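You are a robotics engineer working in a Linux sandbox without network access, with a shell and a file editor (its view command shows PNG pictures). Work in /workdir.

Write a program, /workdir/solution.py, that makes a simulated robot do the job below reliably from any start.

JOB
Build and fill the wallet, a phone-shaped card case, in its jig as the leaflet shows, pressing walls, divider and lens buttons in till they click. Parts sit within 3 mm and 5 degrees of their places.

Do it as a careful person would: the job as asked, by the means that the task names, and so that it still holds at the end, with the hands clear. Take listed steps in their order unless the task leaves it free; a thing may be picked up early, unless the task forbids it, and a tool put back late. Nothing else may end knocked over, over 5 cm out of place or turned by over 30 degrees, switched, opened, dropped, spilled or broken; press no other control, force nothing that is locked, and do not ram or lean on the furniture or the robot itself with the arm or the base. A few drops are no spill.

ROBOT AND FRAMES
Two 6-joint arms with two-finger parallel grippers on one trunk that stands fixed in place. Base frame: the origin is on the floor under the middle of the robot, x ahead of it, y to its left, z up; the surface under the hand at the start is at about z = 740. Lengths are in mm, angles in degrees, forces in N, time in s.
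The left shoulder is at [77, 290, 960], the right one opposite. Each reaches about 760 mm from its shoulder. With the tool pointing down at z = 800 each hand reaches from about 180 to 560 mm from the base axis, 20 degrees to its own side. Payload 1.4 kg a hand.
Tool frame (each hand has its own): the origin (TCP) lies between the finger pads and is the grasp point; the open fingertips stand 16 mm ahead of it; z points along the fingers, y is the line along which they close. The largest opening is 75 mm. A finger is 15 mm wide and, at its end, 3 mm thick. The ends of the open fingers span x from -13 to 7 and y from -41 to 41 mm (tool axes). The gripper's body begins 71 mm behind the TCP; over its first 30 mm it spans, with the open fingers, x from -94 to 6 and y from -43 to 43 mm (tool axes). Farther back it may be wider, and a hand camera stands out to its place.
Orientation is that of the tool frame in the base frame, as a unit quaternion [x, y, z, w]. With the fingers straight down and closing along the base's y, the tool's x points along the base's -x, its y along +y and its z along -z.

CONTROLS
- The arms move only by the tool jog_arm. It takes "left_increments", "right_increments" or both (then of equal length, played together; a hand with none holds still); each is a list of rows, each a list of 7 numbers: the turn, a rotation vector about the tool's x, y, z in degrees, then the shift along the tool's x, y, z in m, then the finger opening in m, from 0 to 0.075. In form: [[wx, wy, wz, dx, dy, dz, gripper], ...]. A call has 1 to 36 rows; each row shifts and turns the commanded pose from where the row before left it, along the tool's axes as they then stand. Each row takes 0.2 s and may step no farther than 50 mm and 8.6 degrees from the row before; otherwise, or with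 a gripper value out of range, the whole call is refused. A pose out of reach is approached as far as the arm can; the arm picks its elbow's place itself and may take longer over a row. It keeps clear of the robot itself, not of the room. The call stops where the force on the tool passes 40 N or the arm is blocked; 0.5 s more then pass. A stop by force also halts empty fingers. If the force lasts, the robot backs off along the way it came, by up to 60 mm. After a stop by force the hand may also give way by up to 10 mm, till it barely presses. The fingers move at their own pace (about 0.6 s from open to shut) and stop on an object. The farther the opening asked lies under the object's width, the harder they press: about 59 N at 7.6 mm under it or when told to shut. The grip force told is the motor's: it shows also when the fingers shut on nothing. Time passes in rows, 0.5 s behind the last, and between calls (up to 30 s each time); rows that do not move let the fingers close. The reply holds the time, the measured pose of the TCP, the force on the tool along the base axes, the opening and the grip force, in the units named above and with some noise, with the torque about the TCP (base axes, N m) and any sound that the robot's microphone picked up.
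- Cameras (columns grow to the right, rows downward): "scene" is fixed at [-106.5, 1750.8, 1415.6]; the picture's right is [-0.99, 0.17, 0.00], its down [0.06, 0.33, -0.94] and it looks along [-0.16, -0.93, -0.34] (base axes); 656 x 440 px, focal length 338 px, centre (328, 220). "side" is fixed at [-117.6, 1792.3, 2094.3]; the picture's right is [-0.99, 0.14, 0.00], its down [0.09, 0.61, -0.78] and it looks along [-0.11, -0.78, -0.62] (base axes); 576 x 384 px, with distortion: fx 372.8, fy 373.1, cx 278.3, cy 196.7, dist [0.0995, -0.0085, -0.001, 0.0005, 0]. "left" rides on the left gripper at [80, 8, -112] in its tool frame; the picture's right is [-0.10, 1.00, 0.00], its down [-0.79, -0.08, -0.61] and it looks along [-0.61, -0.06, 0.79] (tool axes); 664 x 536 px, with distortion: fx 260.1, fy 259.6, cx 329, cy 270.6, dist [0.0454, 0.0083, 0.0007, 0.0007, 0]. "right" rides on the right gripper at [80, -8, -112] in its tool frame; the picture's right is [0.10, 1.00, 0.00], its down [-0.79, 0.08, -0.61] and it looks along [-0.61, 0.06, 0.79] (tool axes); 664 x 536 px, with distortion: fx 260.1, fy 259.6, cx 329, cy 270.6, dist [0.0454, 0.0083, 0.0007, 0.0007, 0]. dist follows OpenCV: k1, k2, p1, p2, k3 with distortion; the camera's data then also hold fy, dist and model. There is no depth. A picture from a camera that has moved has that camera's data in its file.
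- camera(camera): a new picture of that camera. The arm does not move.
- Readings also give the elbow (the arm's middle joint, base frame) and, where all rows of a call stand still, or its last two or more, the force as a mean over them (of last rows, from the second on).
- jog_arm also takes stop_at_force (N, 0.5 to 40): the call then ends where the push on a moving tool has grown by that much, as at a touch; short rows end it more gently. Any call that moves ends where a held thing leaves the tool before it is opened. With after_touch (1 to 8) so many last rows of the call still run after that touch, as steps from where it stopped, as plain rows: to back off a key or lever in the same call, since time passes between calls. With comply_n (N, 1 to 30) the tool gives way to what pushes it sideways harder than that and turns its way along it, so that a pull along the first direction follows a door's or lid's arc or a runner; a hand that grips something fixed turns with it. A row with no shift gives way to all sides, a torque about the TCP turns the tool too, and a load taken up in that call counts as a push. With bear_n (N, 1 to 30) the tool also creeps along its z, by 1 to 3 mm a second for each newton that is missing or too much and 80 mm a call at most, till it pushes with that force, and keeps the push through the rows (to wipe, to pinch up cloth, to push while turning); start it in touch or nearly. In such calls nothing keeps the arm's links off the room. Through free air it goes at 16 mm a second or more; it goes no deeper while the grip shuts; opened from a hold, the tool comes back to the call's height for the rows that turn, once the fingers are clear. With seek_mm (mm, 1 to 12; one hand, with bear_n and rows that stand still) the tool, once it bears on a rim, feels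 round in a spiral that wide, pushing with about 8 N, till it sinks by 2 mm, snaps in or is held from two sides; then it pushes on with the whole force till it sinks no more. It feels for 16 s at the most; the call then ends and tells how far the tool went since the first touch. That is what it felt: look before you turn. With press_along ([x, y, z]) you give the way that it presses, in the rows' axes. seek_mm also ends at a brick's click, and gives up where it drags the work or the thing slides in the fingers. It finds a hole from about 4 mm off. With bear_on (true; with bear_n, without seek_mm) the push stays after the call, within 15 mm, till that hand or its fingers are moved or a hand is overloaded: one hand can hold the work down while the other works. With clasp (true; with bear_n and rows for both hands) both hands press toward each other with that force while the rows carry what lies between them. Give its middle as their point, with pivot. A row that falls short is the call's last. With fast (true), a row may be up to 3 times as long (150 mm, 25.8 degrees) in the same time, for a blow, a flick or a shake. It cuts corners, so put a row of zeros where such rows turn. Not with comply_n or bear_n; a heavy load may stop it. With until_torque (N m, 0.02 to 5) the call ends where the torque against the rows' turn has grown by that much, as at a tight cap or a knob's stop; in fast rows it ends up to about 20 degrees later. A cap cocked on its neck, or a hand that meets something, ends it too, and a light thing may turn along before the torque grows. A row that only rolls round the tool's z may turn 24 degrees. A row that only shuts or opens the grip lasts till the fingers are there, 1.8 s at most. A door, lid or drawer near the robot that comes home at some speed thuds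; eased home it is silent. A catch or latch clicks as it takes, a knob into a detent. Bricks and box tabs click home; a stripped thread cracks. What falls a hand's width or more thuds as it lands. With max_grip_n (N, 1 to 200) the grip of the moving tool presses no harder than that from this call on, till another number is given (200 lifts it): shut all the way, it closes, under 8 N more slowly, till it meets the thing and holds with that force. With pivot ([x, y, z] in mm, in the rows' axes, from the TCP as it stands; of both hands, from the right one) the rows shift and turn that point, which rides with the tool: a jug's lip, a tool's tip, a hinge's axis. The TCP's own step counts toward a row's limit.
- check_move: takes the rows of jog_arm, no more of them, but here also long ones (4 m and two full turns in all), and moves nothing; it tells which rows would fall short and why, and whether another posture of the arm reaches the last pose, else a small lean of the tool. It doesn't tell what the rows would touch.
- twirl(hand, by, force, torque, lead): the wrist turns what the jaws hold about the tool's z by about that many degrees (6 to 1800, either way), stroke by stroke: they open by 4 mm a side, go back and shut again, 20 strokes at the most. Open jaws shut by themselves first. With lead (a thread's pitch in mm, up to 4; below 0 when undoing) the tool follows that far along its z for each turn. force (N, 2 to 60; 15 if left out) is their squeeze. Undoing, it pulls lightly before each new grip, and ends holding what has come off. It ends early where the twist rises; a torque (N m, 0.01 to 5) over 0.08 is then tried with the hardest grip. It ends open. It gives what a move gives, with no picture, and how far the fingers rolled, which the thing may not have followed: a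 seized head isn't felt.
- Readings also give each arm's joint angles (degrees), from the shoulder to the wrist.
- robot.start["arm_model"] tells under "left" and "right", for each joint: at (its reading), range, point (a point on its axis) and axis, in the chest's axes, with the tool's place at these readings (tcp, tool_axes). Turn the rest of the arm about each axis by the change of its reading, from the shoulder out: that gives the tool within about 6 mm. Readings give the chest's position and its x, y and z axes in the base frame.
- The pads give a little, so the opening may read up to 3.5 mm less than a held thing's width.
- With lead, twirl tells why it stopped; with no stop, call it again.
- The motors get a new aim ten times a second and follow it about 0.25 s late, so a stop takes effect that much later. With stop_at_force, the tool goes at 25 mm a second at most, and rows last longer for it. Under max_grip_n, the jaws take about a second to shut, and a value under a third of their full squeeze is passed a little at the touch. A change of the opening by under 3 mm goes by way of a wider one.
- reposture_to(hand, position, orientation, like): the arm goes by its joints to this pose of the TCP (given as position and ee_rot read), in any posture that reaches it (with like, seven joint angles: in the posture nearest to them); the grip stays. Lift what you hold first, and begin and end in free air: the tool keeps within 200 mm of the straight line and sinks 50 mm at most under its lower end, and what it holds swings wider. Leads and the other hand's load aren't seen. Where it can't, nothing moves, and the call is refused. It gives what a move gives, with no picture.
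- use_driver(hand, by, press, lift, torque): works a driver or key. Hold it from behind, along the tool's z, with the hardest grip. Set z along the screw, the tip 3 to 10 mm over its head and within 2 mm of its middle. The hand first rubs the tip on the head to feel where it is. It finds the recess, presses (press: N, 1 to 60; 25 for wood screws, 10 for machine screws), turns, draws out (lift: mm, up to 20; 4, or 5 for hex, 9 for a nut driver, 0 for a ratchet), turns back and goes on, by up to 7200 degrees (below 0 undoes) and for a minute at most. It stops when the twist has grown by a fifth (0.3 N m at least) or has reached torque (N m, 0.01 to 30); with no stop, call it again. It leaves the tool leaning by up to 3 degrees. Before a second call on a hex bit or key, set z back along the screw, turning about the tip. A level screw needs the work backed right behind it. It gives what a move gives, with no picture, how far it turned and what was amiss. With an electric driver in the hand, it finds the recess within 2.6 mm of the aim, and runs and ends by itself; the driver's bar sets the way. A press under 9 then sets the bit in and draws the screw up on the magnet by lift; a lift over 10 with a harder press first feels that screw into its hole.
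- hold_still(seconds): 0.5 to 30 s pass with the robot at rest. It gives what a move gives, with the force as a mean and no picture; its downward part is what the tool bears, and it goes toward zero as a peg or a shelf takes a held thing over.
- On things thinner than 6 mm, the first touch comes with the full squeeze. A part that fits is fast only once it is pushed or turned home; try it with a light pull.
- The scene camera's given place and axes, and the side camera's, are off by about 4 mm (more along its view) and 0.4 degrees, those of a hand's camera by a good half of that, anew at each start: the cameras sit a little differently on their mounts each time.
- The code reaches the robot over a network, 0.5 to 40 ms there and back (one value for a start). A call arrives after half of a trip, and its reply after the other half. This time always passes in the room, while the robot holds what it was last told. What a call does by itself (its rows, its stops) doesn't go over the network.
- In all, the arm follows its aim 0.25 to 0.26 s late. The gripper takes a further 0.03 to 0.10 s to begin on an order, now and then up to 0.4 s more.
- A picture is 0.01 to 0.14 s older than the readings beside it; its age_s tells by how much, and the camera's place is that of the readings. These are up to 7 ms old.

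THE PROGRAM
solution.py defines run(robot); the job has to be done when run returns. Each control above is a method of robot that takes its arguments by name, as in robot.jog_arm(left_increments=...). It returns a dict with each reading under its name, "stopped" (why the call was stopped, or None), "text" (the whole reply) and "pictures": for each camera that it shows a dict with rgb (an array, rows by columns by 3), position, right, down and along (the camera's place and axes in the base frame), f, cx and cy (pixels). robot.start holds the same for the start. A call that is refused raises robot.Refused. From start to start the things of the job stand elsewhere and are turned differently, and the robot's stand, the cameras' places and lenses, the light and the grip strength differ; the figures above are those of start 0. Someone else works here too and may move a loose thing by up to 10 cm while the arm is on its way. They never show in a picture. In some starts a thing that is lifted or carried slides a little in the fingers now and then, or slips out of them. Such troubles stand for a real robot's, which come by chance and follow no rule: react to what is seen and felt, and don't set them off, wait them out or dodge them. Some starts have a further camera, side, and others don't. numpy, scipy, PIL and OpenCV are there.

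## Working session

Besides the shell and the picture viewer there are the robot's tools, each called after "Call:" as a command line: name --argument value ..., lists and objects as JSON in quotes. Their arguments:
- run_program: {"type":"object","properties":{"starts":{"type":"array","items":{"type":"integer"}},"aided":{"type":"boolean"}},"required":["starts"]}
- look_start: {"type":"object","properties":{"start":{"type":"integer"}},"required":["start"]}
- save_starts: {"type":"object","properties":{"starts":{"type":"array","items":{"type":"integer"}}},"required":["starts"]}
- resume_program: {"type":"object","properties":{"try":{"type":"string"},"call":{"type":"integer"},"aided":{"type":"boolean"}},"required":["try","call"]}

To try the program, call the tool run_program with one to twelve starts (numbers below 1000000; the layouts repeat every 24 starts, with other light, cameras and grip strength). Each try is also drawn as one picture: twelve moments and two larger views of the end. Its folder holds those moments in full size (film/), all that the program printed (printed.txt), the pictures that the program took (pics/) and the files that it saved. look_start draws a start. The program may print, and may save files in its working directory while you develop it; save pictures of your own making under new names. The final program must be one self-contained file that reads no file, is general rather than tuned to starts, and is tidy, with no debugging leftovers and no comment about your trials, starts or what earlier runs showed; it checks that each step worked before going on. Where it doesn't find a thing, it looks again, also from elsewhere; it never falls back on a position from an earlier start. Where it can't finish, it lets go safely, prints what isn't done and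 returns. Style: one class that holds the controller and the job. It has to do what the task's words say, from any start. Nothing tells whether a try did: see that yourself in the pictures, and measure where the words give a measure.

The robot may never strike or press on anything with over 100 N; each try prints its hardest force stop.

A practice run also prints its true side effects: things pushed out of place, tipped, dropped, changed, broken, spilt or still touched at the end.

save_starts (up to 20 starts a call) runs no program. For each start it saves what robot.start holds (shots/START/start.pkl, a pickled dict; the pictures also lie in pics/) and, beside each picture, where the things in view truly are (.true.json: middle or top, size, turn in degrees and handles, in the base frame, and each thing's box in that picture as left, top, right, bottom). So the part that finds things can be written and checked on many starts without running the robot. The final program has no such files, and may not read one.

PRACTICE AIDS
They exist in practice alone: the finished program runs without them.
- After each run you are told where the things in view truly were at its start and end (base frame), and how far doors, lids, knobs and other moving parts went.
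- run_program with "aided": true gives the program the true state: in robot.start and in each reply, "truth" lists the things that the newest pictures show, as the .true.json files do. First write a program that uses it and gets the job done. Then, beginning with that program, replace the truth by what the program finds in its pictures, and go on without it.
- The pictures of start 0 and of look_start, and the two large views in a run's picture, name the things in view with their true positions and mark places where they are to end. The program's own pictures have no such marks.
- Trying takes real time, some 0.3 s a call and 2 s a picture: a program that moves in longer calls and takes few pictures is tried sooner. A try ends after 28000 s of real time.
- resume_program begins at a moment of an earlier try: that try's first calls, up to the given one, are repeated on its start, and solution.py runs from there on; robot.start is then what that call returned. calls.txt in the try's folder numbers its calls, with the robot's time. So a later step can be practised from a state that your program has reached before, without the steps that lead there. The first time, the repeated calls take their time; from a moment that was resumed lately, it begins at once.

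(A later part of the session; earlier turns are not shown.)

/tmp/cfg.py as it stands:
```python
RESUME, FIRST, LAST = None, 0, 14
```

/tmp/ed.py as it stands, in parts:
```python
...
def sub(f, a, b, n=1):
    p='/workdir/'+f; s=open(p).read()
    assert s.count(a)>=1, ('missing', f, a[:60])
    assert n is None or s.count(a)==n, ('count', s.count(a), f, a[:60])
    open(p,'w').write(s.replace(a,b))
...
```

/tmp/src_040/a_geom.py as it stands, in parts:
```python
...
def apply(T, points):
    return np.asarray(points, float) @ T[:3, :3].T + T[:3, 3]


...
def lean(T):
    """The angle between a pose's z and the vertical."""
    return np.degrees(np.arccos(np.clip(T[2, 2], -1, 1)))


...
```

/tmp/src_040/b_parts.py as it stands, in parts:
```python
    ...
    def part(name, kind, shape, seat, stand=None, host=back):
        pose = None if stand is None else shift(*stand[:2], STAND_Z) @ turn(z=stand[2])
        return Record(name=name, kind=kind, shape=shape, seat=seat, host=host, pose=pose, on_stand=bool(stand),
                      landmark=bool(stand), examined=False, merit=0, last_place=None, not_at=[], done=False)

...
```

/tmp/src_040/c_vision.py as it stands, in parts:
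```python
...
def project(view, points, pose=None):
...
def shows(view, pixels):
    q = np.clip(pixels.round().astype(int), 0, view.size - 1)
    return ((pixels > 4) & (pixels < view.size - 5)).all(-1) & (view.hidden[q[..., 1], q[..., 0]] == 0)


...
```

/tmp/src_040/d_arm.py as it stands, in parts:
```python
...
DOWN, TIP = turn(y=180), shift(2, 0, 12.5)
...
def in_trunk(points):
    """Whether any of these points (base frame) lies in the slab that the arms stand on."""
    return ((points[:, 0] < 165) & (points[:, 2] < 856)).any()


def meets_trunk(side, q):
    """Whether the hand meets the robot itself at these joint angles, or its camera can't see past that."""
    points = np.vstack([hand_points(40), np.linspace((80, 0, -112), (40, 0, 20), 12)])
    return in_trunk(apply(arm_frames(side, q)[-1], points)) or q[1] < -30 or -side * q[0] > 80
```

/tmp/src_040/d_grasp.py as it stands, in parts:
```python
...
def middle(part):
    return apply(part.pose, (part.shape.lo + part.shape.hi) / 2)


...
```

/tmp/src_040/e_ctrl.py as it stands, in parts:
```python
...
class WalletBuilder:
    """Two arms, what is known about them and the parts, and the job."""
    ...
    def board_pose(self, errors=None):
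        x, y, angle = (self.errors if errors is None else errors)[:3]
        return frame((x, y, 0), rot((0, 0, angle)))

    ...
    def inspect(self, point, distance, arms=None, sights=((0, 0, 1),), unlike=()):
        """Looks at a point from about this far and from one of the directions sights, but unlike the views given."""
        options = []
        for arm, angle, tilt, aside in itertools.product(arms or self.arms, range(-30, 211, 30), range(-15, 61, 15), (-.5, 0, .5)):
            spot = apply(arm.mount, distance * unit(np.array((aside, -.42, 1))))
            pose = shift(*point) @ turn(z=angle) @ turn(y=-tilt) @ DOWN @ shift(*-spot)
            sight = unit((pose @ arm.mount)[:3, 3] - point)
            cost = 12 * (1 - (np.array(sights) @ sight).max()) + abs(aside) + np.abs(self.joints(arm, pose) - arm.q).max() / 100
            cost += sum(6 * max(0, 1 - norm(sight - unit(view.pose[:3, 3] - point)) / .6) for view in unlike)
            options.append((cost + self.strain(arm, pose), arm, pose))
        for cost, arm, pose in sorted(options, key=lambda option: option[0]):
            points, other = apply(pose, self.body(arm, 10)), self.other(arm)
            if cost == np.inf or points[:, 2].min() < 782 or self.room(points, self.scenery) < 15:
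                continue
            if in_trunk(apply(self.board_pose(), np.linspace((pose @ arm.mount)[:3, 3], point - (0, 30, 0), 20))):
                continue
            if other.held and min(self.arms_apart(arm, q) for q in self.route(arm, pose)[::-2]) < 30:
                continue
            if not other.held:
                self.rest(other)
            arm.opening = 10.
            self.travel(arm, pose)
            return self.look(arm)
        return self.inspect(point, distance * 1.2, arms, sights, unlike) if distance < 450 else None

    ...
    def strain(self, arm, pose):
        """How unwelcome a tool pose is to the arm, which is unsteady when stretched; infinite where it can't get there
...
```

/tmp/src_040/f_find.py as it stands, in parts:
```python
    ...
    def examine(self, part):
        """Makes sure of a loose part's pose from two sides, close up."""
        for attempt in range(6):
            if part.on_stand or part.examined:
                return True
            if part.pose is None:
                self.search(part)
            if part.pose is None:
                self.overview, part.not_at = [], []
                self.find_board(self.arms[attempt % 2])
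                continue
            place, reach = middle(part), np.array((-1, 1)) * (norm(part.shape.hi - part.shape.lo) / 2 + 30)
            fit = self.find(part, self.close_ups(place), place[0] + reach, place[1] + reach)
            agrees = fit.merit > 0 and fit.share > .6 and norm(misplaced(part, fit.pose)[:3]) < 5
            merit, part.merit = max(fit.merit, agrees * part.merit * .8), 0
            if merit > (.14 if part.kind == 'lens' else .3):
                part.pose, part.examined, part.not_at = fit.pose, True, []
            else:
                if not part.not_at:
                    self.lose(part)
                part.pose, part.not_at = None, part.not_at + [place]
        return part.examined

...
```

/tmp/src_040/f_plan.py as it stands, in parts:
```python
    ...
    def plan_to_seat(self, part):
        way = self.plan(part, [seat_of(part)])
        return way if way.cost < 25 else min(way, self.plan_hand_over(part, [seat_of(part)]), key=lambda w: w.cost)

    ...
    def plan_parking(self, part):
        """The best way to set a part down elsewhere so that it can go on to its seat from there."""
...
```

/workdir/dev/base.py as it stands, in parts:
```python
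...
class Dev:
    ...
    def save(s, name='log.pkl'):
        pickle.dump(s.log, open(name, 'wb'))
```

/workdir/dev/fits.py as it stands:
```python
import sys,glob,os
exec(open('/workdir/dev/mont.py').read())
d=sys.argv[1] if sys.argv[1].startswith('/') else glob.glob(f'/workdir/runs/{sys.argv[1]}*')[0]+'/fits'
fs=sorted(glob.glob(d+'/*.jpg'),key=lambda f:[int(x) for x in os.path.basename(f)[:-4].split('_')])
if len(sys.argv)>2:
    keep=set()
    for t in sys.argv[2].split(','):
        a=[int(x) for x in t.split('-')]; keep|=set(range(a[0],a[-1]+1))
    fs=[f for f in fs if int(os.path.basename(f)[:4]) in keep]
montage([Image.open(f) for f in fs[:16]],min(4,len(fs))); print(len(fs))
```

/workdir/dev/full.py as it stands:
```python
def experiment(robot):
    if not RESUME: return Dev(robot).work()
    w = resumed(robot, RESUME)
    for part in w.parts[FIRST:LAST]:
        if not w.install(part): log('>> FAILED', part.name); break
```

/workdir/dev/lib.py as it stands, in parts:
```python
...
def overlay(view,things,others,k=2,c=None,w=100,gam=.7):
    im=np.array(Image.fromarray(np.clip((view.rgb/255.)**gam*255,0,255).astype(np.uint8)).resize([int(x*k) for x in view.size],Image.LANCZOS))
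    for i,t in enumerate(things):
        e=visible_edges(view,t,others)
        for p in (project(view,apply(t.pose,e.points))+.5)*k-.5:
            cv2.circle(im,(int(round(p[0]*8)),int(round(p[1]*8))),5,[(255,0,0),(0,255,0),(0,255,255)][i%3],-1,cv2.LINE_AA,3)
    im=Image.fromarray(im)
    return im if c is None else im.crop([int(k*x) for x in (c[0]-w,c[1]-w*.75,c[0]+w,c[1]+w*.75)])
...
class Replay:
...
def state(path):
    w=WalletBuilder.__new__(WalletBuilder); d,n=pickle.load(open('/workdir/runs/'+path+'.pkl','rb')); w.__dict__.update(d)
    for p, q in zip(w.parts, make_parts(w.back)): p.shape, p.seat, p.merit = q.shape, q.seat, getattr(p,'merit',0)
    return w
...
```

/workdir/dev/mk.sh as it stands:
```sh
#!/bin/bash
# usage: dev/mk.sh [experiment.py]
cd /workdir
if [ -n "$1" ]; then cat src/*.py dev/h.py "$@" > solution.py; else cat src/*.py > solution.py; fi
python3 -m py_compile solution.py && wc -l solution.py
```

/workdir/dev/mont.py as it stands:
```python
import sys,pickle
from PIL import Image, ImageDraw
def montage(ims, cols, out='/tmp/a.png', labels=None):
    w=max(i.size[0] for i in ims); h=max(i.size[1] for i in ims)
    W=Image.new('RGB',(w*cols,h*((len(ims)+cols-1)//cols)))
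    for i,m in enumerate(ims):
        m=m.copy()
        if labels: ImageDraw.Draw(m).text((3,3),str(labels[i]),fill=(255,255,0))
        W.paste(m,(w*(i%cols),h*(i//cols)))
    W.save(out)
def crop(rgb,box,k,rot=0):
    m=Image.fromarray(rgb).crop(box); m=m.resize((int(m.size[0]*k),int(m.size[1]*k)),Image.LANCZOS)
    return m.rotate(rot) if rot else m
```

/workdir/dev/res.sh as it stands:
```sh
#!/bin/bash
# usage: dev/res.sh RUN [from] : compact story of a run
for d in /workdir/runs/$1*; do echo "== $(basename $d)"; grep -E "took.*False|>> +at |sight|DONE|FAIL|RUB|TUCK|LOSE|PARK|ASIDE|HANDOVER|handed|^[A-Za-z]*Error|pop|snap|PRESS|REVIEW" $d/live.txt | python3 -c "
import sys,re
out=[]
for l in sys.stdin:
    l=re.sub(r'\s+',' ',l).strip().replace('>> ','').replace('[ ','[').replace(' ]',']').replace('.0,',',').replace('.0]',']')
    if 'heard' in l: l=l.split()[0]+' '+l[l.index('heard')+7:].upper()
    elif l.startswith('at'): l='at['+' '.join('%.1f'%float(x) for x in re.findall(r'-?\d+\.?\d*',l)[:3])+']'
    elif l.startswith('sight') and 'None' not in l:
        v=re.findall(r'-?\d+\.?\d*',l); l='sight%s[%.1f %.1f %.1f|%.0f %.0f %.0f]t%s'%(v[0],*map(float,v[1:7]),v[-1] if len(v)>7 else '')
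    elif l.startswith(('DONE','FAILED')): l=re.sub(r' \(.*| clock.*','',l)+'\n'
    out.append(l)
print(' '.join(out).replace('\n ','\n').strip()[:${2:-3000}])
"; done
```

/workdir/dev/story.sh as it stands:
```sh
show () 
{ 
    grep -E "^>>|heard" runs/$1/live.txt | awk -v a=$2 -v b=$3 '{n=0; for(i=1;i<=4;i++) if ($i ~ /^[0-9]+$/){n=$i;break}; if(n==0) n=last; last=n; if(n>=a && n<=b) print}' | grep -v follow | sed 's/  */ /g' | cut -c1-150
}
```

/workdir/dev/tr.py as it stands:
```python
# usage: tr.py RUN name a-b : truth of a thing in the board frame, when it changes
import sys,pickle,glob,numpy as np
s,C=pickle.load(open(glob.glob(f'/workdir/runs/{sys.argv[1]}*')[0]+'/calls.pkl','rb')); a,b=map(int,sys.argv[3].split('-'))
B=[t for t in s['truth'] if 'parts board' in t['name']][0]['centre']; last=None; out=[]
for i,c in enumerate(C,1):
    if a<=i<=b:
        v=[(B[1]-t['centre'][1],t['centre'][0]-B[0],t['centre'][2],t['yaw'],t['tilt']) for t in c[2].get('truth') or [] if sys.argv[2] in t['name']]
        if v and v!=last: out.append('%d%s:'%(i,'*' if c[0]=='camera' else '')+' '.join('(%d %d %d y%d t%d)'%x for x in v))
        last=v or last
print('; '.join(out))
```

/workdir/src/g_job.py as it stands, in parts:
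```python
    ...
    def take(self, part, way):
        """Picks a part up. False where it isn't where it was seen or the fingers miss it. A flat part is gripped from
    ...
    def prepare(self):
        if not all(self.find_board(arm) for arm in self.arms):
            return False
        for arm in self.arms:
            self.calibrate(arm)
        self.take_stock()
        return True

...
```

View /tmp/a.png

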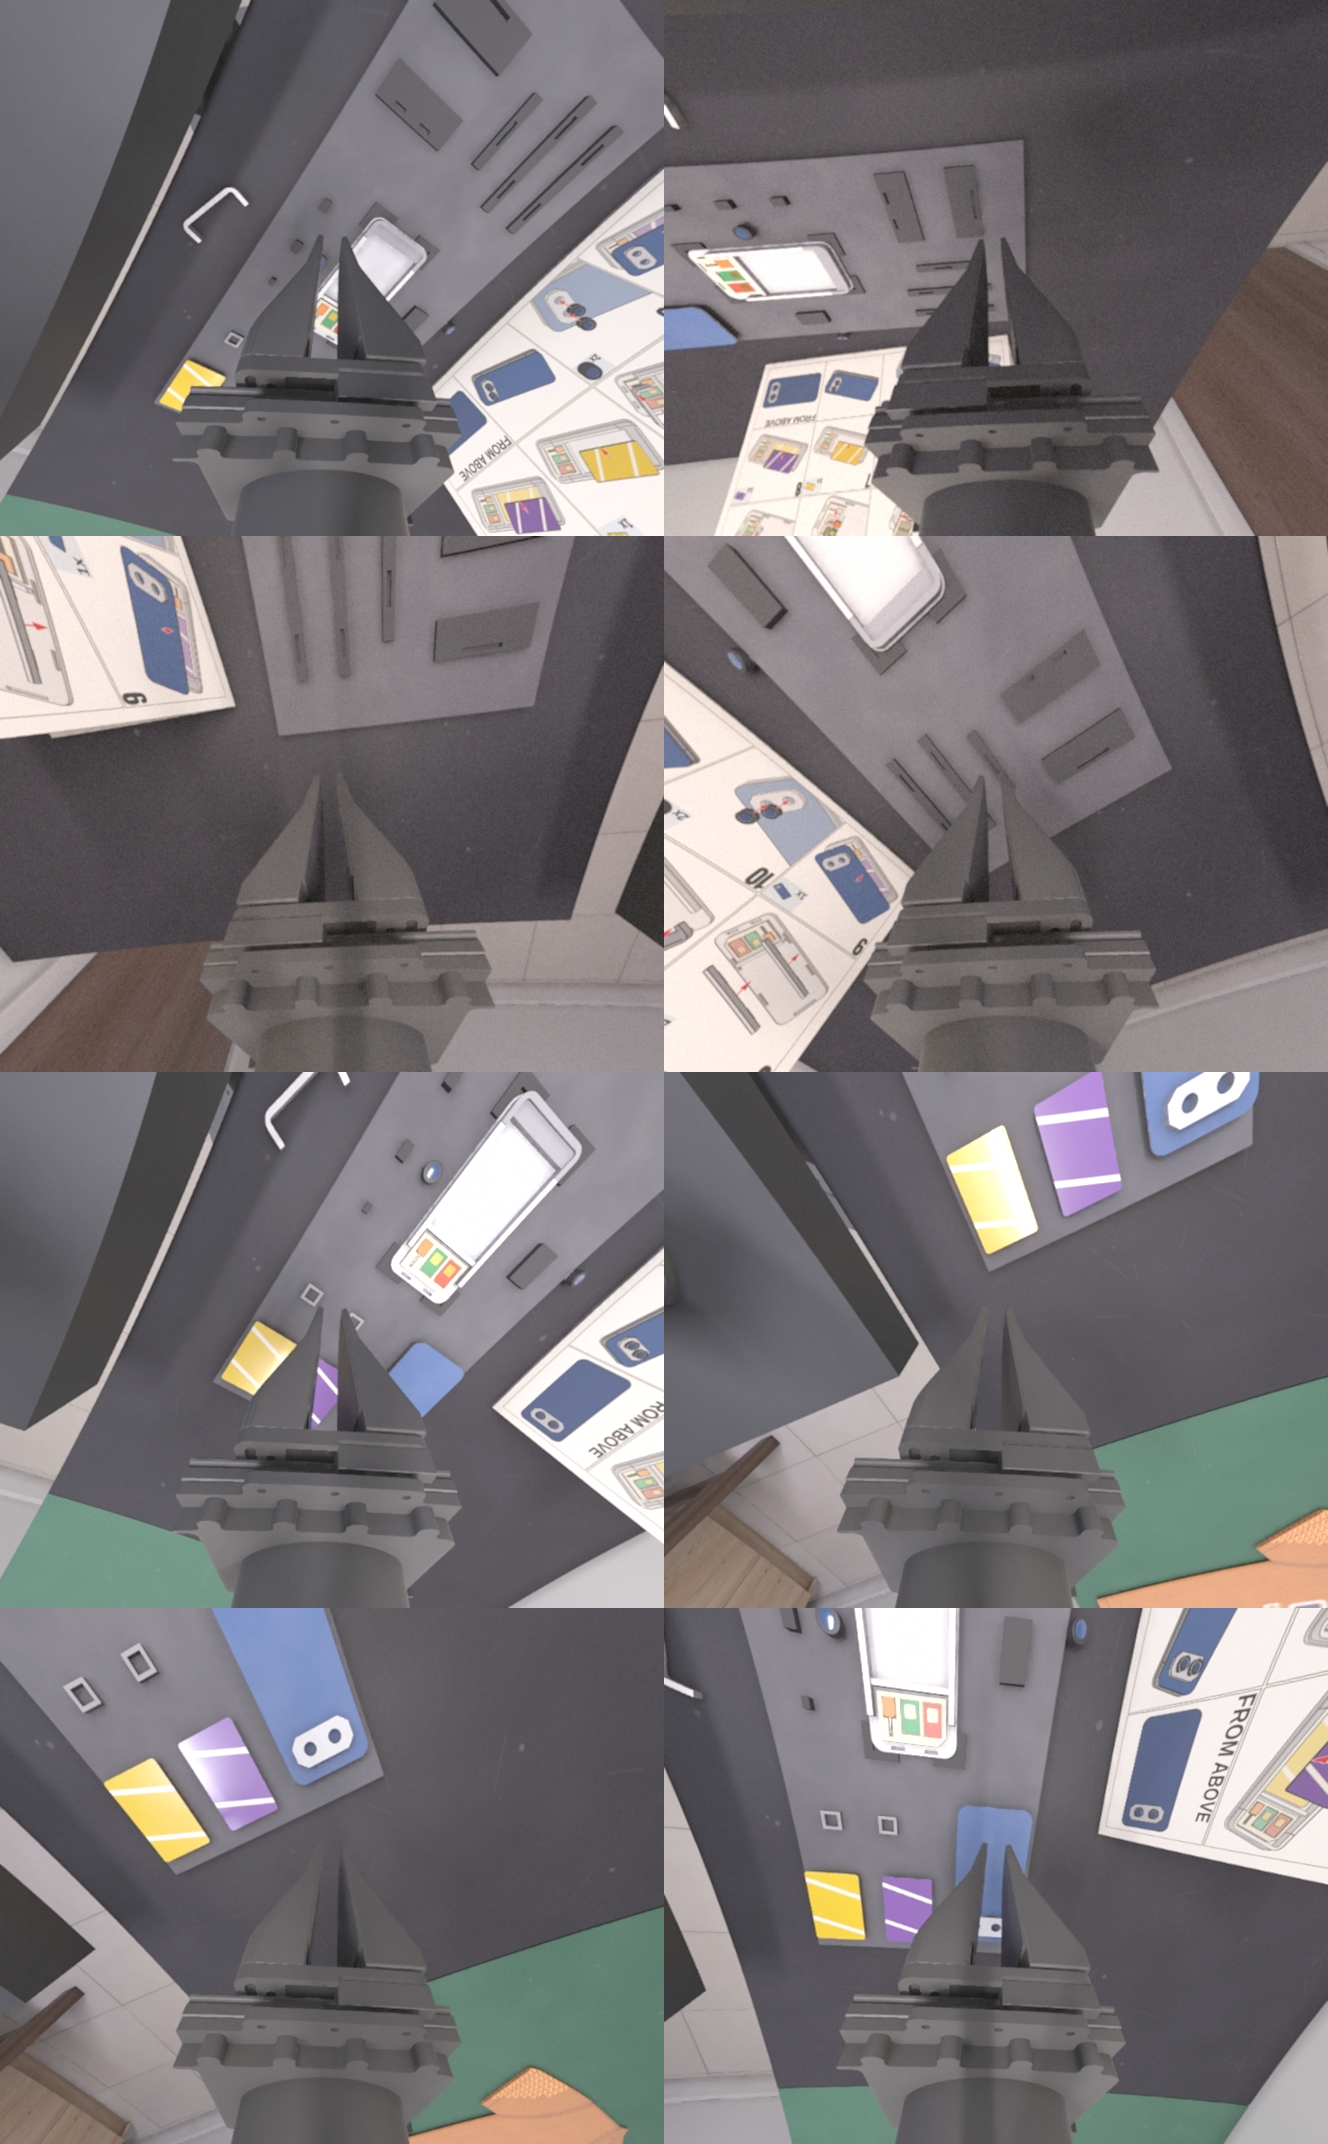

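```bash
cd /workdir; python3 - <<'E'
exec(open('/workdir/dev/ed.py').read())
sub('src/e_ctrl.py','''            if in_trunk(apply(self.board_pose(), np.linspace((pose @ arm.mount)[:3, 3], point - (0, 30, 0), 20))):
                continue
''','')
sub('src/e_ctrl.py','''            options.append((cost + self.strain(arm, pose), arm, pose))
        for cost, arm, pose in sorted''','''            cost += 6 * in_trunk(apply(self.board_pose(), np.linspace((pose @ arm.mount)[:3, 3], point - (0, 30, 0), 20))).sum()
            options.append((cost + self.strain(arm, pose), arm, pose))
        for cost, arm, pose in sorted''')
sub('src/d_arm.py','''    """Whether any of these points (base frame) lies in the slab that the arms stand on."""
    return ((points[:, 0] < 165) & (points[:, 2] < 856)).any()''','''    """Which of these points (base frame) lie in the slab that the arms stand on."""
    return (points[:, 0] < 165) & (points[:, 2] < 856)''')
sub('src/d_arm.py','points)) or q[1] < -30','points)).any() or q[1] < -30')
sub('src/f_find.py','''        for attempt in range(6):
            if part.on_stand or part.examined:
                return True
''','''        for attempt in range(9):
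            if part.on_stand or part.examined:
                return True
            part.not_at = part.not_at if attempt % 4 else []
''')
E
. dev/story.sh; show 040_start2 76 150; python3 dev/tr.py 040_start2 insert 80-135
cat > /tmp/t.py <<'E'
exec(open('/workdir/dev/lib.py').read())
w=state('040_start15/k8'); p=w.parts[8]
w.travel=lambda arm,pose: print(arm.name,apply(w.board_pose(),(pose@arm.mount)[:3,3])); w.rest=lambda a:0; w.look=lambda a:1
w.inspect(middle(p),180)
way=w.plan_to_seat(p); print(way.cost, way.cost<1e9 and (way.arm.name, lean(way.take.pose@DOWN), way.take.blockers))
if way.cost==np.inf: way=w.plan_parking(p); print('park',way.cost)
E
python3 /tmp/t.py
```

```text
>> took 93 False gap 75.0 
>> PARK 93 insert
>> TAKE 93 insert right cost 18.4 open 71 67 grip [-2. 0. 2.8] tilt 30 
>> measure 106 True changed [-0.51 0.17 0. -0.05 0.51 0.95]
>> took 106 True gap 57.4 [-0.24 0.17 -1.08 -0.06 0.98 0.95]
>> measure 108 True changed [-0.16 -0.02 0.02 0.06 -0.23 0.3 ]
>> land 108 112 Fz 4.4 clicks 0 0 [ 1.1 0.29 -0.26]
>> find 120 insert 2 0.75/0.73 lean 0 [ -93. -189. 743.] ([335.0, -1.0, 743.0], 30.0, 0)
>> TAKE 120 insert right cost 7.8 open 71 67 grip [-2. 0. 2.8] tilt 0 
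>> measure 131 True changed [-0.02 0.11 -0.02 -0.19 0.13 -0.12]
>> took 131 True gap 57.4 [ 1.28 0.11 0.78 -0.18 0.9 -0.12]
>> LOSE 132 insert
>> measure 133 False True False changed [0. 0. 0. 0. 0. 0.]
>> find 138 insert 2 0.63/0.79 lean 0 [ 9. -32. 756.] ([493.0, -104.0, 756.0], -71.0, 0)
>> find 142 insert 2 0.64/0.75 lean 0 [ 9. -32. 756.] ([493.0, -104.0, 756.0], -71.0, 0)
>> TAKE 142 insert right cost 8.1 open 71 67 grip [-2. 0. 2.8] tilt 0 
80:(0 84 759 y0 t0); 103:(0 85 759 y-1 t1); 105:(0 85 781 y-1 t1); 107:(-86 -192 759 y30 t1); 109:(-94 -189 751 y30 t1); 110:(-97 -187 753 y30 t2); 112:(-94 -190 743 y30 t1); 114:(-94 -190 743 y30 t0); 130:(-95 -189 766 y30 t0); 132:(9 -32 756 y-71 t0)
right [ 286.16 -146.5   887.42]
20.089143357244737 ('left', np.float64(41.208752207052704), [])
```

```bash
cd /workdir; cat dev/planall.py dev/truthy.py; dev/mk.sh dev/full.py /tmp/cfg.py; rm -rf /tmp/src_041; cp -r src /tmp/src_041; (nohup nice -n 19 python3 dev/planall.py "list(range(24))" > /tmp/planall.txt 2>&1 &)
```

```text
import sys
exec(open('/workdir/dev/truthy.py').read())
for n in eval(sys.argv[1]):
    w=world(n); out=[]; t0=time.time()
    for p in w.parts:
        if p.pose is not None:
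            s=''
            for k in range(4):
                way=w.plan_to_seat(p); b=p if way.cost==np.inf else (way.take.blockers+way.put.blockers+[None])[0]
                if b is None: s+='%s%s%.0f'%(way.arm.name[0],'H' if way.second else '',way.cost); break
                pk=w.plan_parking(b); s+='(%d:%.0f)'%([x is b for x in w.parts].index(True),pk.cost)
                if pk.cost==np.inf: break
                b.pose,b.on_stand=pk.put.goal,False
            out.append(s)
        else: out.append('?')
        p.pose,p.done,p.on_stand=p.seat,True,False
    print(n,w.errors[:2].astype(int),' '.join(out),'%.0fs'%(time.time()-t0),flush=True)
exec(open('/workdir/dev/lib.py').read())
NAMES={'divider':'divider','far long wall':'long wall','near long wall':'long wall','grey end wall':'grey end','white end wall':'white end','far lens':'lens','near lens':'lens'}
def world(n):
    S=start_of(n); w=WalletBuilder(Fake(S)); T=truth_of(n)
    b=[t for t in T if 'board' in t['name']][0]; w.errors[:3]=*b['centre'][:2],b['yaw']; used=[]
    for p in w.parts:
        if p.name not in NAMES: continue
        ts=[t for t in T if NAMES[p.name] in t['name'] and not any(t is u for u in used)]
        if not ts: continue
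        t=ts[0]; used.append(t); c=apply(inv(w.board_pose()),t['centre']); mid=(p.shape.lo+p.shape.hi)/2
        yaw=t['yaw']+90+(90 if t['size'][1]>t['size'][0] else 0)+(180 if 'grey' in p.name else 0)
        att=turn(x=90) if t['tilt']>55 else np.eye(4)
        p.pose=resting(p.shape,shift(*c)@turn(z=yaw)@att@shift(*-mid),[x for x in w.things(p) if getattr(x,'on_stand',True)],(0 if p.kind=='strip' else .5,.5)); p.truth=t
    return w
2208 solution.py
```

Call:
run_program --starts '[23,9]' --aided true

```text
start 23: the program ran to its end; ended at 1509 s after 729 calls; force stops 0; side effects: none; picture: runs/041_start23/film.png
truly, at the start (base frame, mm): sim pocket insert middle [459.0, 55.0, 759.0], turned 0.0 degrees; red sim card middle [287.0, 110.0, 756.0], turned -90.0 degrees; green sim card middle [287.0, 55.0, 756.0], turned -90.0 degrees; orange eject pin middle [287.0, -3.0, 757.0], turned -90.0 degrees; yellow travel card middle [283.0, -195.0, 756.0], turned -90.0 degrees; purple travel card middle [363.0, -195.0, 756.0], turned -90.0 degrees; blue wallet cover middle [455.0, -148.0, 761.0], turned -90.0 degrees; long wall strip middle [403.0, 119.0, 757.0], turned 21.0 degrees; long wall strip middle [454.0, 308.0, 757.0], turned 143.0 degrees; white end wall middle [193.0, 50.0, 744.0], turned -32.0 degrees; grey end wall middle [354.0, 348.0, 755.0], turned -38.0 degrees; divider strip middle [526.0, 162.0, 744.0], turned 177.0 degrees; black lens button middle [233.0, -56.0, 748.0], turned 74.0 degrees; black lens button middle [297.0, 158.0, 754.0], turned -170.0 degrees; slotted wallet back middle [375.0, 55.0, 751.0], turned -90.0 degrees; wallet parts board middle [375.0, 55.0, 748.0], turned -90.0 degrees
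truly, at the end (base frame, mm): sim pocket insert middle [375.0, 1.0, 754.0], turned -90.0 degrees; red sim card middle [391.0, 3.0, 756.0], turned -90.0 degrees; green sim card middle [372.0, 2.0, 756.0], turned -90.0 degrees; orange eject pin middle [355.0, 1.0, 757.0], turned -90.0 degrees; yellow travel card middle [376.0, 72.0, 754.0], turned -90.0 degrees; purple travel card middle [375.0, 72.0, 755.0], turned -90.0 degrees; blue wallet cover middle [375.0, 55.0, 765.0], turned -90.0 degrees; long wall strip middle [341.0, 55.0, 756.0], turned -90.0 degrees; long wall strip middle [409.0, 55.0, 756.0], turned 90.0 degrees; white end wall middle [375.0, -12.0, 756.0], turned -90.0 degrees; grey end wall middle [375.0, 122.0, 756.0], turned -90.0 degrees; divider strip middle [375.0, 24.0, 755.0], turned -90.0 degrees; black lens button middle [316.0, -1.0, 754.0], turned -127.0 degrees; black lens button middle [297.0, 158.0, 754.0], turned -170.0 degrees; slotted wallet back middle [375.0, 55.0, 751.0], turned -90.0 degrees; wallet parts board middle [375.0, 55.0, 748.0], turned -90.0 degrees
Not done: far lens, near lens
calls 729 real 1360 s in calls 1063 s

start 9: the program ran to its end; ended at 1333 s after 970 calls; force stops 0; side effects: wl port is still touched; picture: runs/041_start9/film.png
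truly, at the start (base frame, mm): sim pocket insert middle [609.0, 5.0, 759.0], turned 0.0 degrees; red sim card middle [437.0, 60.0, 756.0], turned -90.0 degrees; green sim card middle [437.0, 5.0, 756.0], turned -90.0 degrees; orange eject pin middle [437.0, -53.0, 757.0], turned -90.0 degrees; yellow travel card middle [433.0, -245.0, 756.0], turned -90.0 degrees; purple travel card middle [513.0, -245.0, 756.0], turned -90.0 degrees; blue wallet cover middle [605.0, -198.0, 761.0], turned -90.0 degrees; long wall strip middle [390.0, 103.0, 751.0], turned -117.0 degrees; long wall strip middle [429.0, 344.0, 750.0], turned 83.0 degrees; white end wall middle [503.0, 50.0, 758.0], turned 166.0 degrees; grey end wall middle [638.0, 275.0, 753.0], turned -95.0 degrees; divider strip middle [552.0, -58.0, 757.0], turned 40.0 degrees; black lens button middle [327.0, -260.0, 745.0], turned 85.0 degrees; black lens button middle [335.0, -179.0, 745.0], turned -85.0 degrees; slotted wallet back middle [525.0, 5.0, 751.0], turned -90.0 degrees; wallet parts board middle [525.0, 5.0, 748.0], turned -90.0 degrees
truly, at the end (base frame, mm): sim pocket insert middle [526.0, -50.0, 754.0], turned -90.0 degrees; red sim card middle [544.0, -48.0, 756.0], turned -90.0 degrees; green sim card middle [524.0, -48.0, 756.0], turned -89.0 degrees; orange eject pin middle [507.0, -49.0, 757.0], turned -90.0 degrees; yellow travel card middle [433.0, -245.0, 756.0], turned -90.0 degrees; purple travel card middle [513.0, -245.0, 756.0], turned -90.0 degrees; blue wallet cover middle [605.0, -198.0, 761.0], turned -90.0 degrees; long wall strip middle [491.0, 4.0, 756.0], turned -90.0 degrees; long wall strip middle [560.0, 4.0, 756.0], turned -90.0 degrees; white end wall middle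 [502.0, 52.0, 766.0], turned 15.0 degrees; grey end wall middle [529.0, 73.0, 761.0], turned -89.0 degrees; divider strip middle [526.0, -27.0, 755.0], turned 89.0 degrees; black lens button middle [327.0, -260.0, 745.0], turned 85.0 degrees; black lens button middle [335.0, -179.0, 745.0], turned -85.0 degrees; slotted wallet back middle [525.0, 4.0, 751.0], turned -90.0 degrees; wallet parts board middle [525.0, 5.0, 748.0], turned -90.0 degrees
options))
              ~~~~~~~~~~~~~~~~~~^^^^^^^^^^^^^^^^^^^^^^^^^^^^^^^^^^^^^^^^^^^^^^^^^^^^^^^^^^^^^^^^^^^^^^^^^^^^^^^^^^^^
  File "solution.py", line 2090, in call
    if len(s.calls) > s.limit: raise RuntimeError('CAP')
                               ^^^^^^^^^^^^^^^^^^^^^^^^^
RuntimeError: CAP

calls 970 real 1374 s in calls 1210 s
```

```bash
cd /workdir; dev/res.sh 041 2600; cat /tmp/planall.txt
```

```text
== 041_start23
at[-0.2 -0.5 -2.7] sight73[0.1 -0.1 0.1|-0 0 -0]t0 DONE 73 insert
sight108[-0.2 -0.4 0.4|-0 -1 -1]t0 DONE 108 red sim
sight176[0.8 0.5 0.2|2 -1 1]t0 DONE 176 green sim
sight207[0.2 0.2 -0.2|0 -1 -0]t0 DONE 207 eject pin
PARK 213 divider RUB 213 divider [-0.75 -11.9] HANDOVER 235 handed 256 right 265 SNAP 267 POP DONE 268 divider
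PRESS 268 divider 274 SNAP 305 SNAP DONE 308 far long wall
336 SNAP DONE 339 near long wall
at[0.6 -0.2 -1.1] 374 SNAP DONE 377 grey end wall
at[4.2 0.5 2.7] 422 SNAP DONE 425 white end wall
sight452[-0.1 0.9 0.1|-0 0 -0]t0 DONE 452 yellow card
sight480[-0.2 0.2 0.3|-0 0 -0]t0 DONE 480 purple card
REVIEW 480 PRESS 480 white end wall PRESS 489 grey end wall PRESS 499 near long wall PRESS 508 far long wall PRESS 515 divider sight531[-0.6 -0.6 0.3|-1 0 -0]t0 sight539[-0.4 -0.7 0.3|-0 -2 -0]t0 sight547[-0.3 -0.7 -0.1|-1 1 -1]t0 at[0.2 -0.3 -2.0] sight583[0.1 -0.3 -0.3|0 0 -0]t0 DONE 583 cover
PARK 588 far lens PARK 614 far lens RUB 614 far lens [-11.49 -0.12] PARK 626 far lens RUB 626 far lens [-12. -0.29] PARK 638 far lens RUB 638 far lens [-12. -0.28] PARK 650 far lens RUB 650 far lens [-12. -0.29] PARK 663 far lens RUB 663 far lens [-12. -0.29] PARK 678 far lens RUB 678 far lens [12. 0.28] PARK 692 far lens RUB 692 far lens [-11.92 -0.22] PARK 706 far lens RUB 706 far lens [12. 0.23] PARK 720 far lens RUB 720 far lens [-12. -0.23] FAILED 728 far lens
== 041_start9
PARK 36 divider at[0.0 0.1 -1.1] at[-0.5 -0.1 -1.1] at[-1.1 0.1 -1.4] sight111[0.3 -0.2 0.3|0 0 0]t0 DONE 111 insert
sight154[-0.1 -0.7 0.5|-1 -1 -0]t0 TUCK 154 1 sight167[-0.1 -0.7 0.6|-1 -1 -0]t0 DONE 167 red sim
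sight199[-0.2 0.1 -0.0|1 3 -1]t0 DONE 199 green sim
sight248[-0.6 0.1 -0.2|-1 -1 2]t0 DONE 248 eject pin
HANDOVER 264 handed 281 right 292 SNAP 294 POP DONE 295 divider
PRESS 295 divider 304 SNAP 345 SNAP DONE 348 far long wall
at[7.0 1.1 11.4] at[7.4 0.7 11.0] at[6.0 -0.1 10.3] at[2.9 -8.3 -3.9] at[7.3 -1.4 5.8] at[8.1 0.8 6.0] at[5.4 -1.8 5.3] at[5.1 -1.8 3.4] at[1.5 0.3 1.7] at[4.5 -1.8 3.3] at[3.6 -3.6 -2.3] at[4.6 -3.5 3.4] ASIDE 546 at[1.8 -1.1 -0.6] at[0.9 -0.2 -0.4] at[0.0 0.0 -0.8] at[1.8 -0.5 -1.5] 636 SNAP DONE 639 near long wall
at[-1.6 0.5 1.9] at[-1.3 0.6 1.7] at[-0.6 0.1 1.7] at[-1.3 0.3 1.4] at[-2.3 0.7 1.5] at[-2.0 0.4 1.4] at[-2.0 -0.8 1.3] at[-0.8 -0.3 1.0] at[-2.7 0.3 1.5] at[-1.6 0.2 1.3] at[-2.7 0.1 1.3] at[-0.5 -1.1 1.1] ASIDE 863 at[-1.9 0.0 1.3] at[-1.4 0.3 1.1] at[-0.0 0.5 1.0] at[-0.1 0.4 1.1] at[-1.3 0.3 1.8] n = s.n(); r = super().land(arm, hold, goal, *a); s.landed = goal if arm.held else None; log('land', n, s.n(), 'Fz', s.reply[arm.name + '_force'][2], 'clicks', s.clicks, s.pops, offset(inv(goal) @ s.tool(arm) @ hold, np.eye(4))[:3]) RuntimeError: CAP
0 [525  55] (6:15)l16 l12 l11 l9 l17 l10 l6 l11 (8:16)r11 l17 r18 r9 r8 r7 15s
1 [425 -95] (5:8)r8 r3 r3 r3 r13 r4 lH16 (7:24)r13 (8:19)r8 r3 r3 r4 r3 r3 22s
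2 [525 -95] (0:20)r9 r7 r5 r4 (4:inf) r14 (12:10)l13 r9 (8:16)r9 r5 r6 r8 r4 l15 21s
3 [375 -45] r7 r3 r3 r3 l15 r7 l5 l6 r10 r3 r3 r3 r2 r3 6s
4 [525 -95] (0:19)r8 r7 r5 r4 ? r14 r5 l12 (8:18)r11 r5 r6 r8 r4 l28 8s
5 [375 -45] r7 r3 r3 r3 r15 r18 (8:12)l5 l8 r7 r3 r3 r3 r3 r3 12s
6 [425 105] l9 l3 l3 l3 l15 lH19 l4 l5 l13 l6 r9 r6 r5 l3 7s
7 [475 -45] l19 r5 r4 r4 l17 r10 r6 l7 (8:14)r9 r5 r5 r5 r9 r6 9s
8 [525  55] l16 l12 l11 l9 l18 l29 l9 l9 r11 l17 r18 r9 l10 l8 6s
9 [525   5] (4:15)l20 r12 r9 r7 r16 l13 (8:17)l7 l11 r11 r13 r14 r8 r6 r6 14s
10 [425 105] l9 l3 l3 l3 l12 l5 l5 l4 l8 l6 r9 r6 l4 l4 6s
11 [475  55] l13 l7 l6 l5 l15 lH29 rH19 l6 l11 r10 r10 r7 l7 (13:inf) 16s
12 [475   5] (13:7)l15 r6 r5 r4 lH25 l10 l5 l17 r11 r7 r7 r6 r4 r4 9s
13 [375  55] (4:8)l8 l3 l3 l3 l12 (6:7)lH18 l4 l5 (8:11)l7 r4 r4 r4 l3 r11 29s
14 [375  55] (8:9)l8 l3 l3 l3 l12 l5 l4 r13 r7 r4 r4 r4 r3 l6 13s
15 [375 -95] r7 r3 r2 r2 r12 r7 r5 r6 l20 r3 r3 r3 r3 r7 9s
16 [375 105] l7 l3 l3 l3 l12 l6 rH15 l5 l7 l5 r6 r4 l3 l3 14s
17 [425 -95] (6:8)r8 r3 r3 r3 r14 r6 r4 r7 r10 r3 r3 r4 r2 r5 21s
18 [375 -45] (8:8)r7 r3 r3 r3 r13 r8 l4 l5 r7 r3 r3 r3 r4 l4 13s
19 [425  55] l10 l4 l4 l4 l13 lH18 l5 l14 l18 r6 r6 r5 l4 r3 7s
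20 [525  55] (8:16)l16 l12 l11 l9 l16 rH22 lH21 (7:19)l11 r11 l17 r18 r9 r8 r7 20s
21 [475 -45] l19 r5 r4 r4 lH30 l12 l7 l13 (12:7)l23 r5 r5 r5 r3 r5 10s
22 [425   5] l12 r4 r4 r3 (6:9)l15 l8 r4 r18 r7 r4 r5 r4 r3 r3 17s
23 [375  55] l8 l3 l3 l3 l13 l4 l4 l4 r9 r4 r4 r4 (12:43)r27 l3 52s
```

```bash
cd /workdir; grep -E ">> find" runs/041_start9/live.txt | head -7 | cut -c1-150; . dev/story.sh; show 041_start23 583 640; python3 dev/tr.py 041_start23 lens 590-640; python3 dev/fits.py 041_start23 588-614,626
```

```text
>> find 36 grey end wall 8 0.90/0.81 lean 10 [-270.  114.  753.] ([638.0, 275.0, 753.0], -95.0, 10)
>> find 36 white end wall 8 0.34/0.34 lean 180 [-45. -19. 758.] ([503.0, 50.0, 758.0], 166.0, 6)
>> find 36 far long wall 8 0.87/0.76 lean 8 [-340.  -96.  750.] ([429.0, 344.0, 750.0], 83.0, 7)
>> find 36 near long wall 8 0.82/0.87 lean 10 [ -98. -136.  750.] ([390.0, 103.0, 751.0], -117.0, 8)
>> find 36 divider 8 0.51/0.67 lean 76 [ 63.  27. 758.] ([552.0, -58.0, 757.0], 40.0, 10)
>> find 36 far lens 8 0.89/0.76 lean 1 [ 184. -189.  746.] ([335.0, -179.0, 745.0], -85.0, 0)
>> find 36 near lens 8 0.71/0.67 lean 0 [ 265. -197.  746.] ([327.0, -260.0, 745.0], 85.0, 0)
>> sight 583 [ 0.14 -0.28 -0.26 0.06 0.01 -0.03] ([374.0, 55.0, 765.0], -90.0, 0)
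>> DONE 583 cover ([374.0, 55.0, 765.0], -90.0, 0) clock 1111.8
>> find 588 far lens 2 0.46/0.80 lean 90 [ 111. -142. 748.] ([233.0, -56.0, 748.0], 74.0, 92)
>> PARK 588 far lens
>> TAKE 588 far lens right cost 31.0 open 30 26 grip [0. 0. 2.] tilt 105 
>> measure 599 True changed [-0.33 0.1 0. -0.01 -0.02 0.03]
>> took 599 True gap 15.9 [ 0.86 0.1 -0.24 -0.01 0.43 0.03]
>> measure 602 True changed [ 0.05 0.03 -0. -0. 0.01 0.02]
>> land 602 607 Fz 0.8 clicks 6 1 [-3.03 1.46 -1.66]
609 jog r 1 tip [ 59.09 -78.27 877.43] F [ 0.7 2. -0.2] gap 26.0 0.1 head pan, tilt: [3.3, 66.5] heard: thud
>> find 614 far lens 2 0.59/0.48 lean 163 [ 96. -66. 757.] ([309.0, -39.0, 754.0], -127.0, 180)
>> PARK 614 far lens
>> RUB 614 far lens [-11.49 -0.12]
>> land 616 619 Fz 1.4 clicks 6 1 [ 1.78 -1.57 -2.26]
>> find 626 far lens 2 0.59/0.72 lean 180 [ 85. -67. 755.] ([308.0, -30.0, 754.0], -127.0, 180)
>> PARK 626 far lens
>> RUB 626 far lens [-12. -0.29]
>> land 628 631 Fz 2.9 clicks 6 1 [-0.04 -0.03 -0.01]
>> find 638 far lens 2 0.60/0.73 lean 180 [ 77. -67. 755.] ([308.0, -21.0, 754.0], -127.0, 180)
>> PARK 638 far lens
>> RUB 638 far lens [-12. -0.28]
>> land 640 643 Fz 2.5 clicks 6 1 [-0.06 -0.21 -0.18]
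590*:(111 -142 748 y74 t92) (-103 -78 754 y-170 t0); 596:(111 -142 749 y76 t92) (-103 -78 754 y-170 t0); 598:(110 -141 771 y75 t92) (-103 -78 754 y-170 t0); 600:(54 -83 771 y-160 t92) (-103 -78 754 y-170 t0); 603:(51 -81 886 y-165 t93) (-103 -78 754 y-170 t0); 604:(52 -82 887 y-164 t93) (-103 -78 754 y-170 t0); 605:(51 -81 888 y-166 t93) (-103 -78 754 y-170 t0); 607:(53 -82 878 y-160 t92) (-103 -78 754 y-170 t0); 608:(52 -82 878 y-161 t92) (-103 -78 754 y-170 t0); 609:(94 -66 754 y-127 t180) (-103 -78 754 y-170 t0); 619:(94 -67 754 y-127 t180) (-103 -78 754 y-170 t0); 620:(85 -67 754 y-127 t180) (-103 -78 754 y-170 t0); 632:(76 -67 754 y-127 t180) (-103 -78 754 y-170 t0)
6
```

View /tmp/a.png

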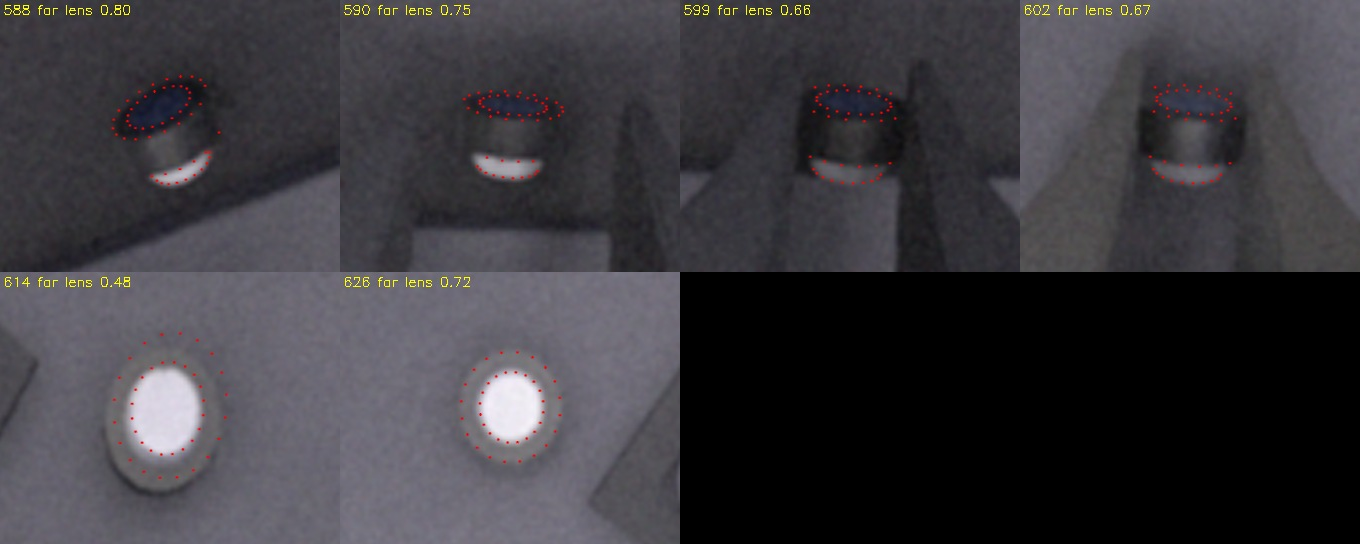

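```bash
cd /workdir; cat > /tmp/t0.py <<'E'
exec(open('/workdir/dev/lib.py').read())
R=Replay('041_start9'); R.stop=37
w=WalletBuilder(R); V=[]
look=w.look
def lk(a): v=look(a); V.append((R.i,v)); return v
w.look=lk
try: w.prepare()
except StopIteration: pass
w.robot=None; del w.look
pickle.dump((w.__dict__,V),open('/tmp/s9.pkl','wb'))
print([(i,round(v.trust,2)) for i,v in V])
ims=[overlay(v,[],[],k=3,c=project(v,np.array((-45.,-19,758))),w=80) for i,v in V if shows(v,project(v,np.array((-45.,-19,758))))]
o=Image.new('RGB',(1920,720)); [o.paste(i,(480*(k%4),360*(k//4))) for k,i in enumerate(ims[:8])]; o.save('/tmp/a.png')
E
python3 /tmp/t0.py
```

```text
[(11, np.float64(0.81)), (16, np.float64(0.73)), (21, np.float64(0.82)), (23, np.float64(0.86)), (25, np.float64(0.89)), (27, np.float64(0.8)), (30, np.float64(0.78)), (32, np.float64(0.75)), (34, np.float64(0.82)), (36, np.float64(0.75))]
```

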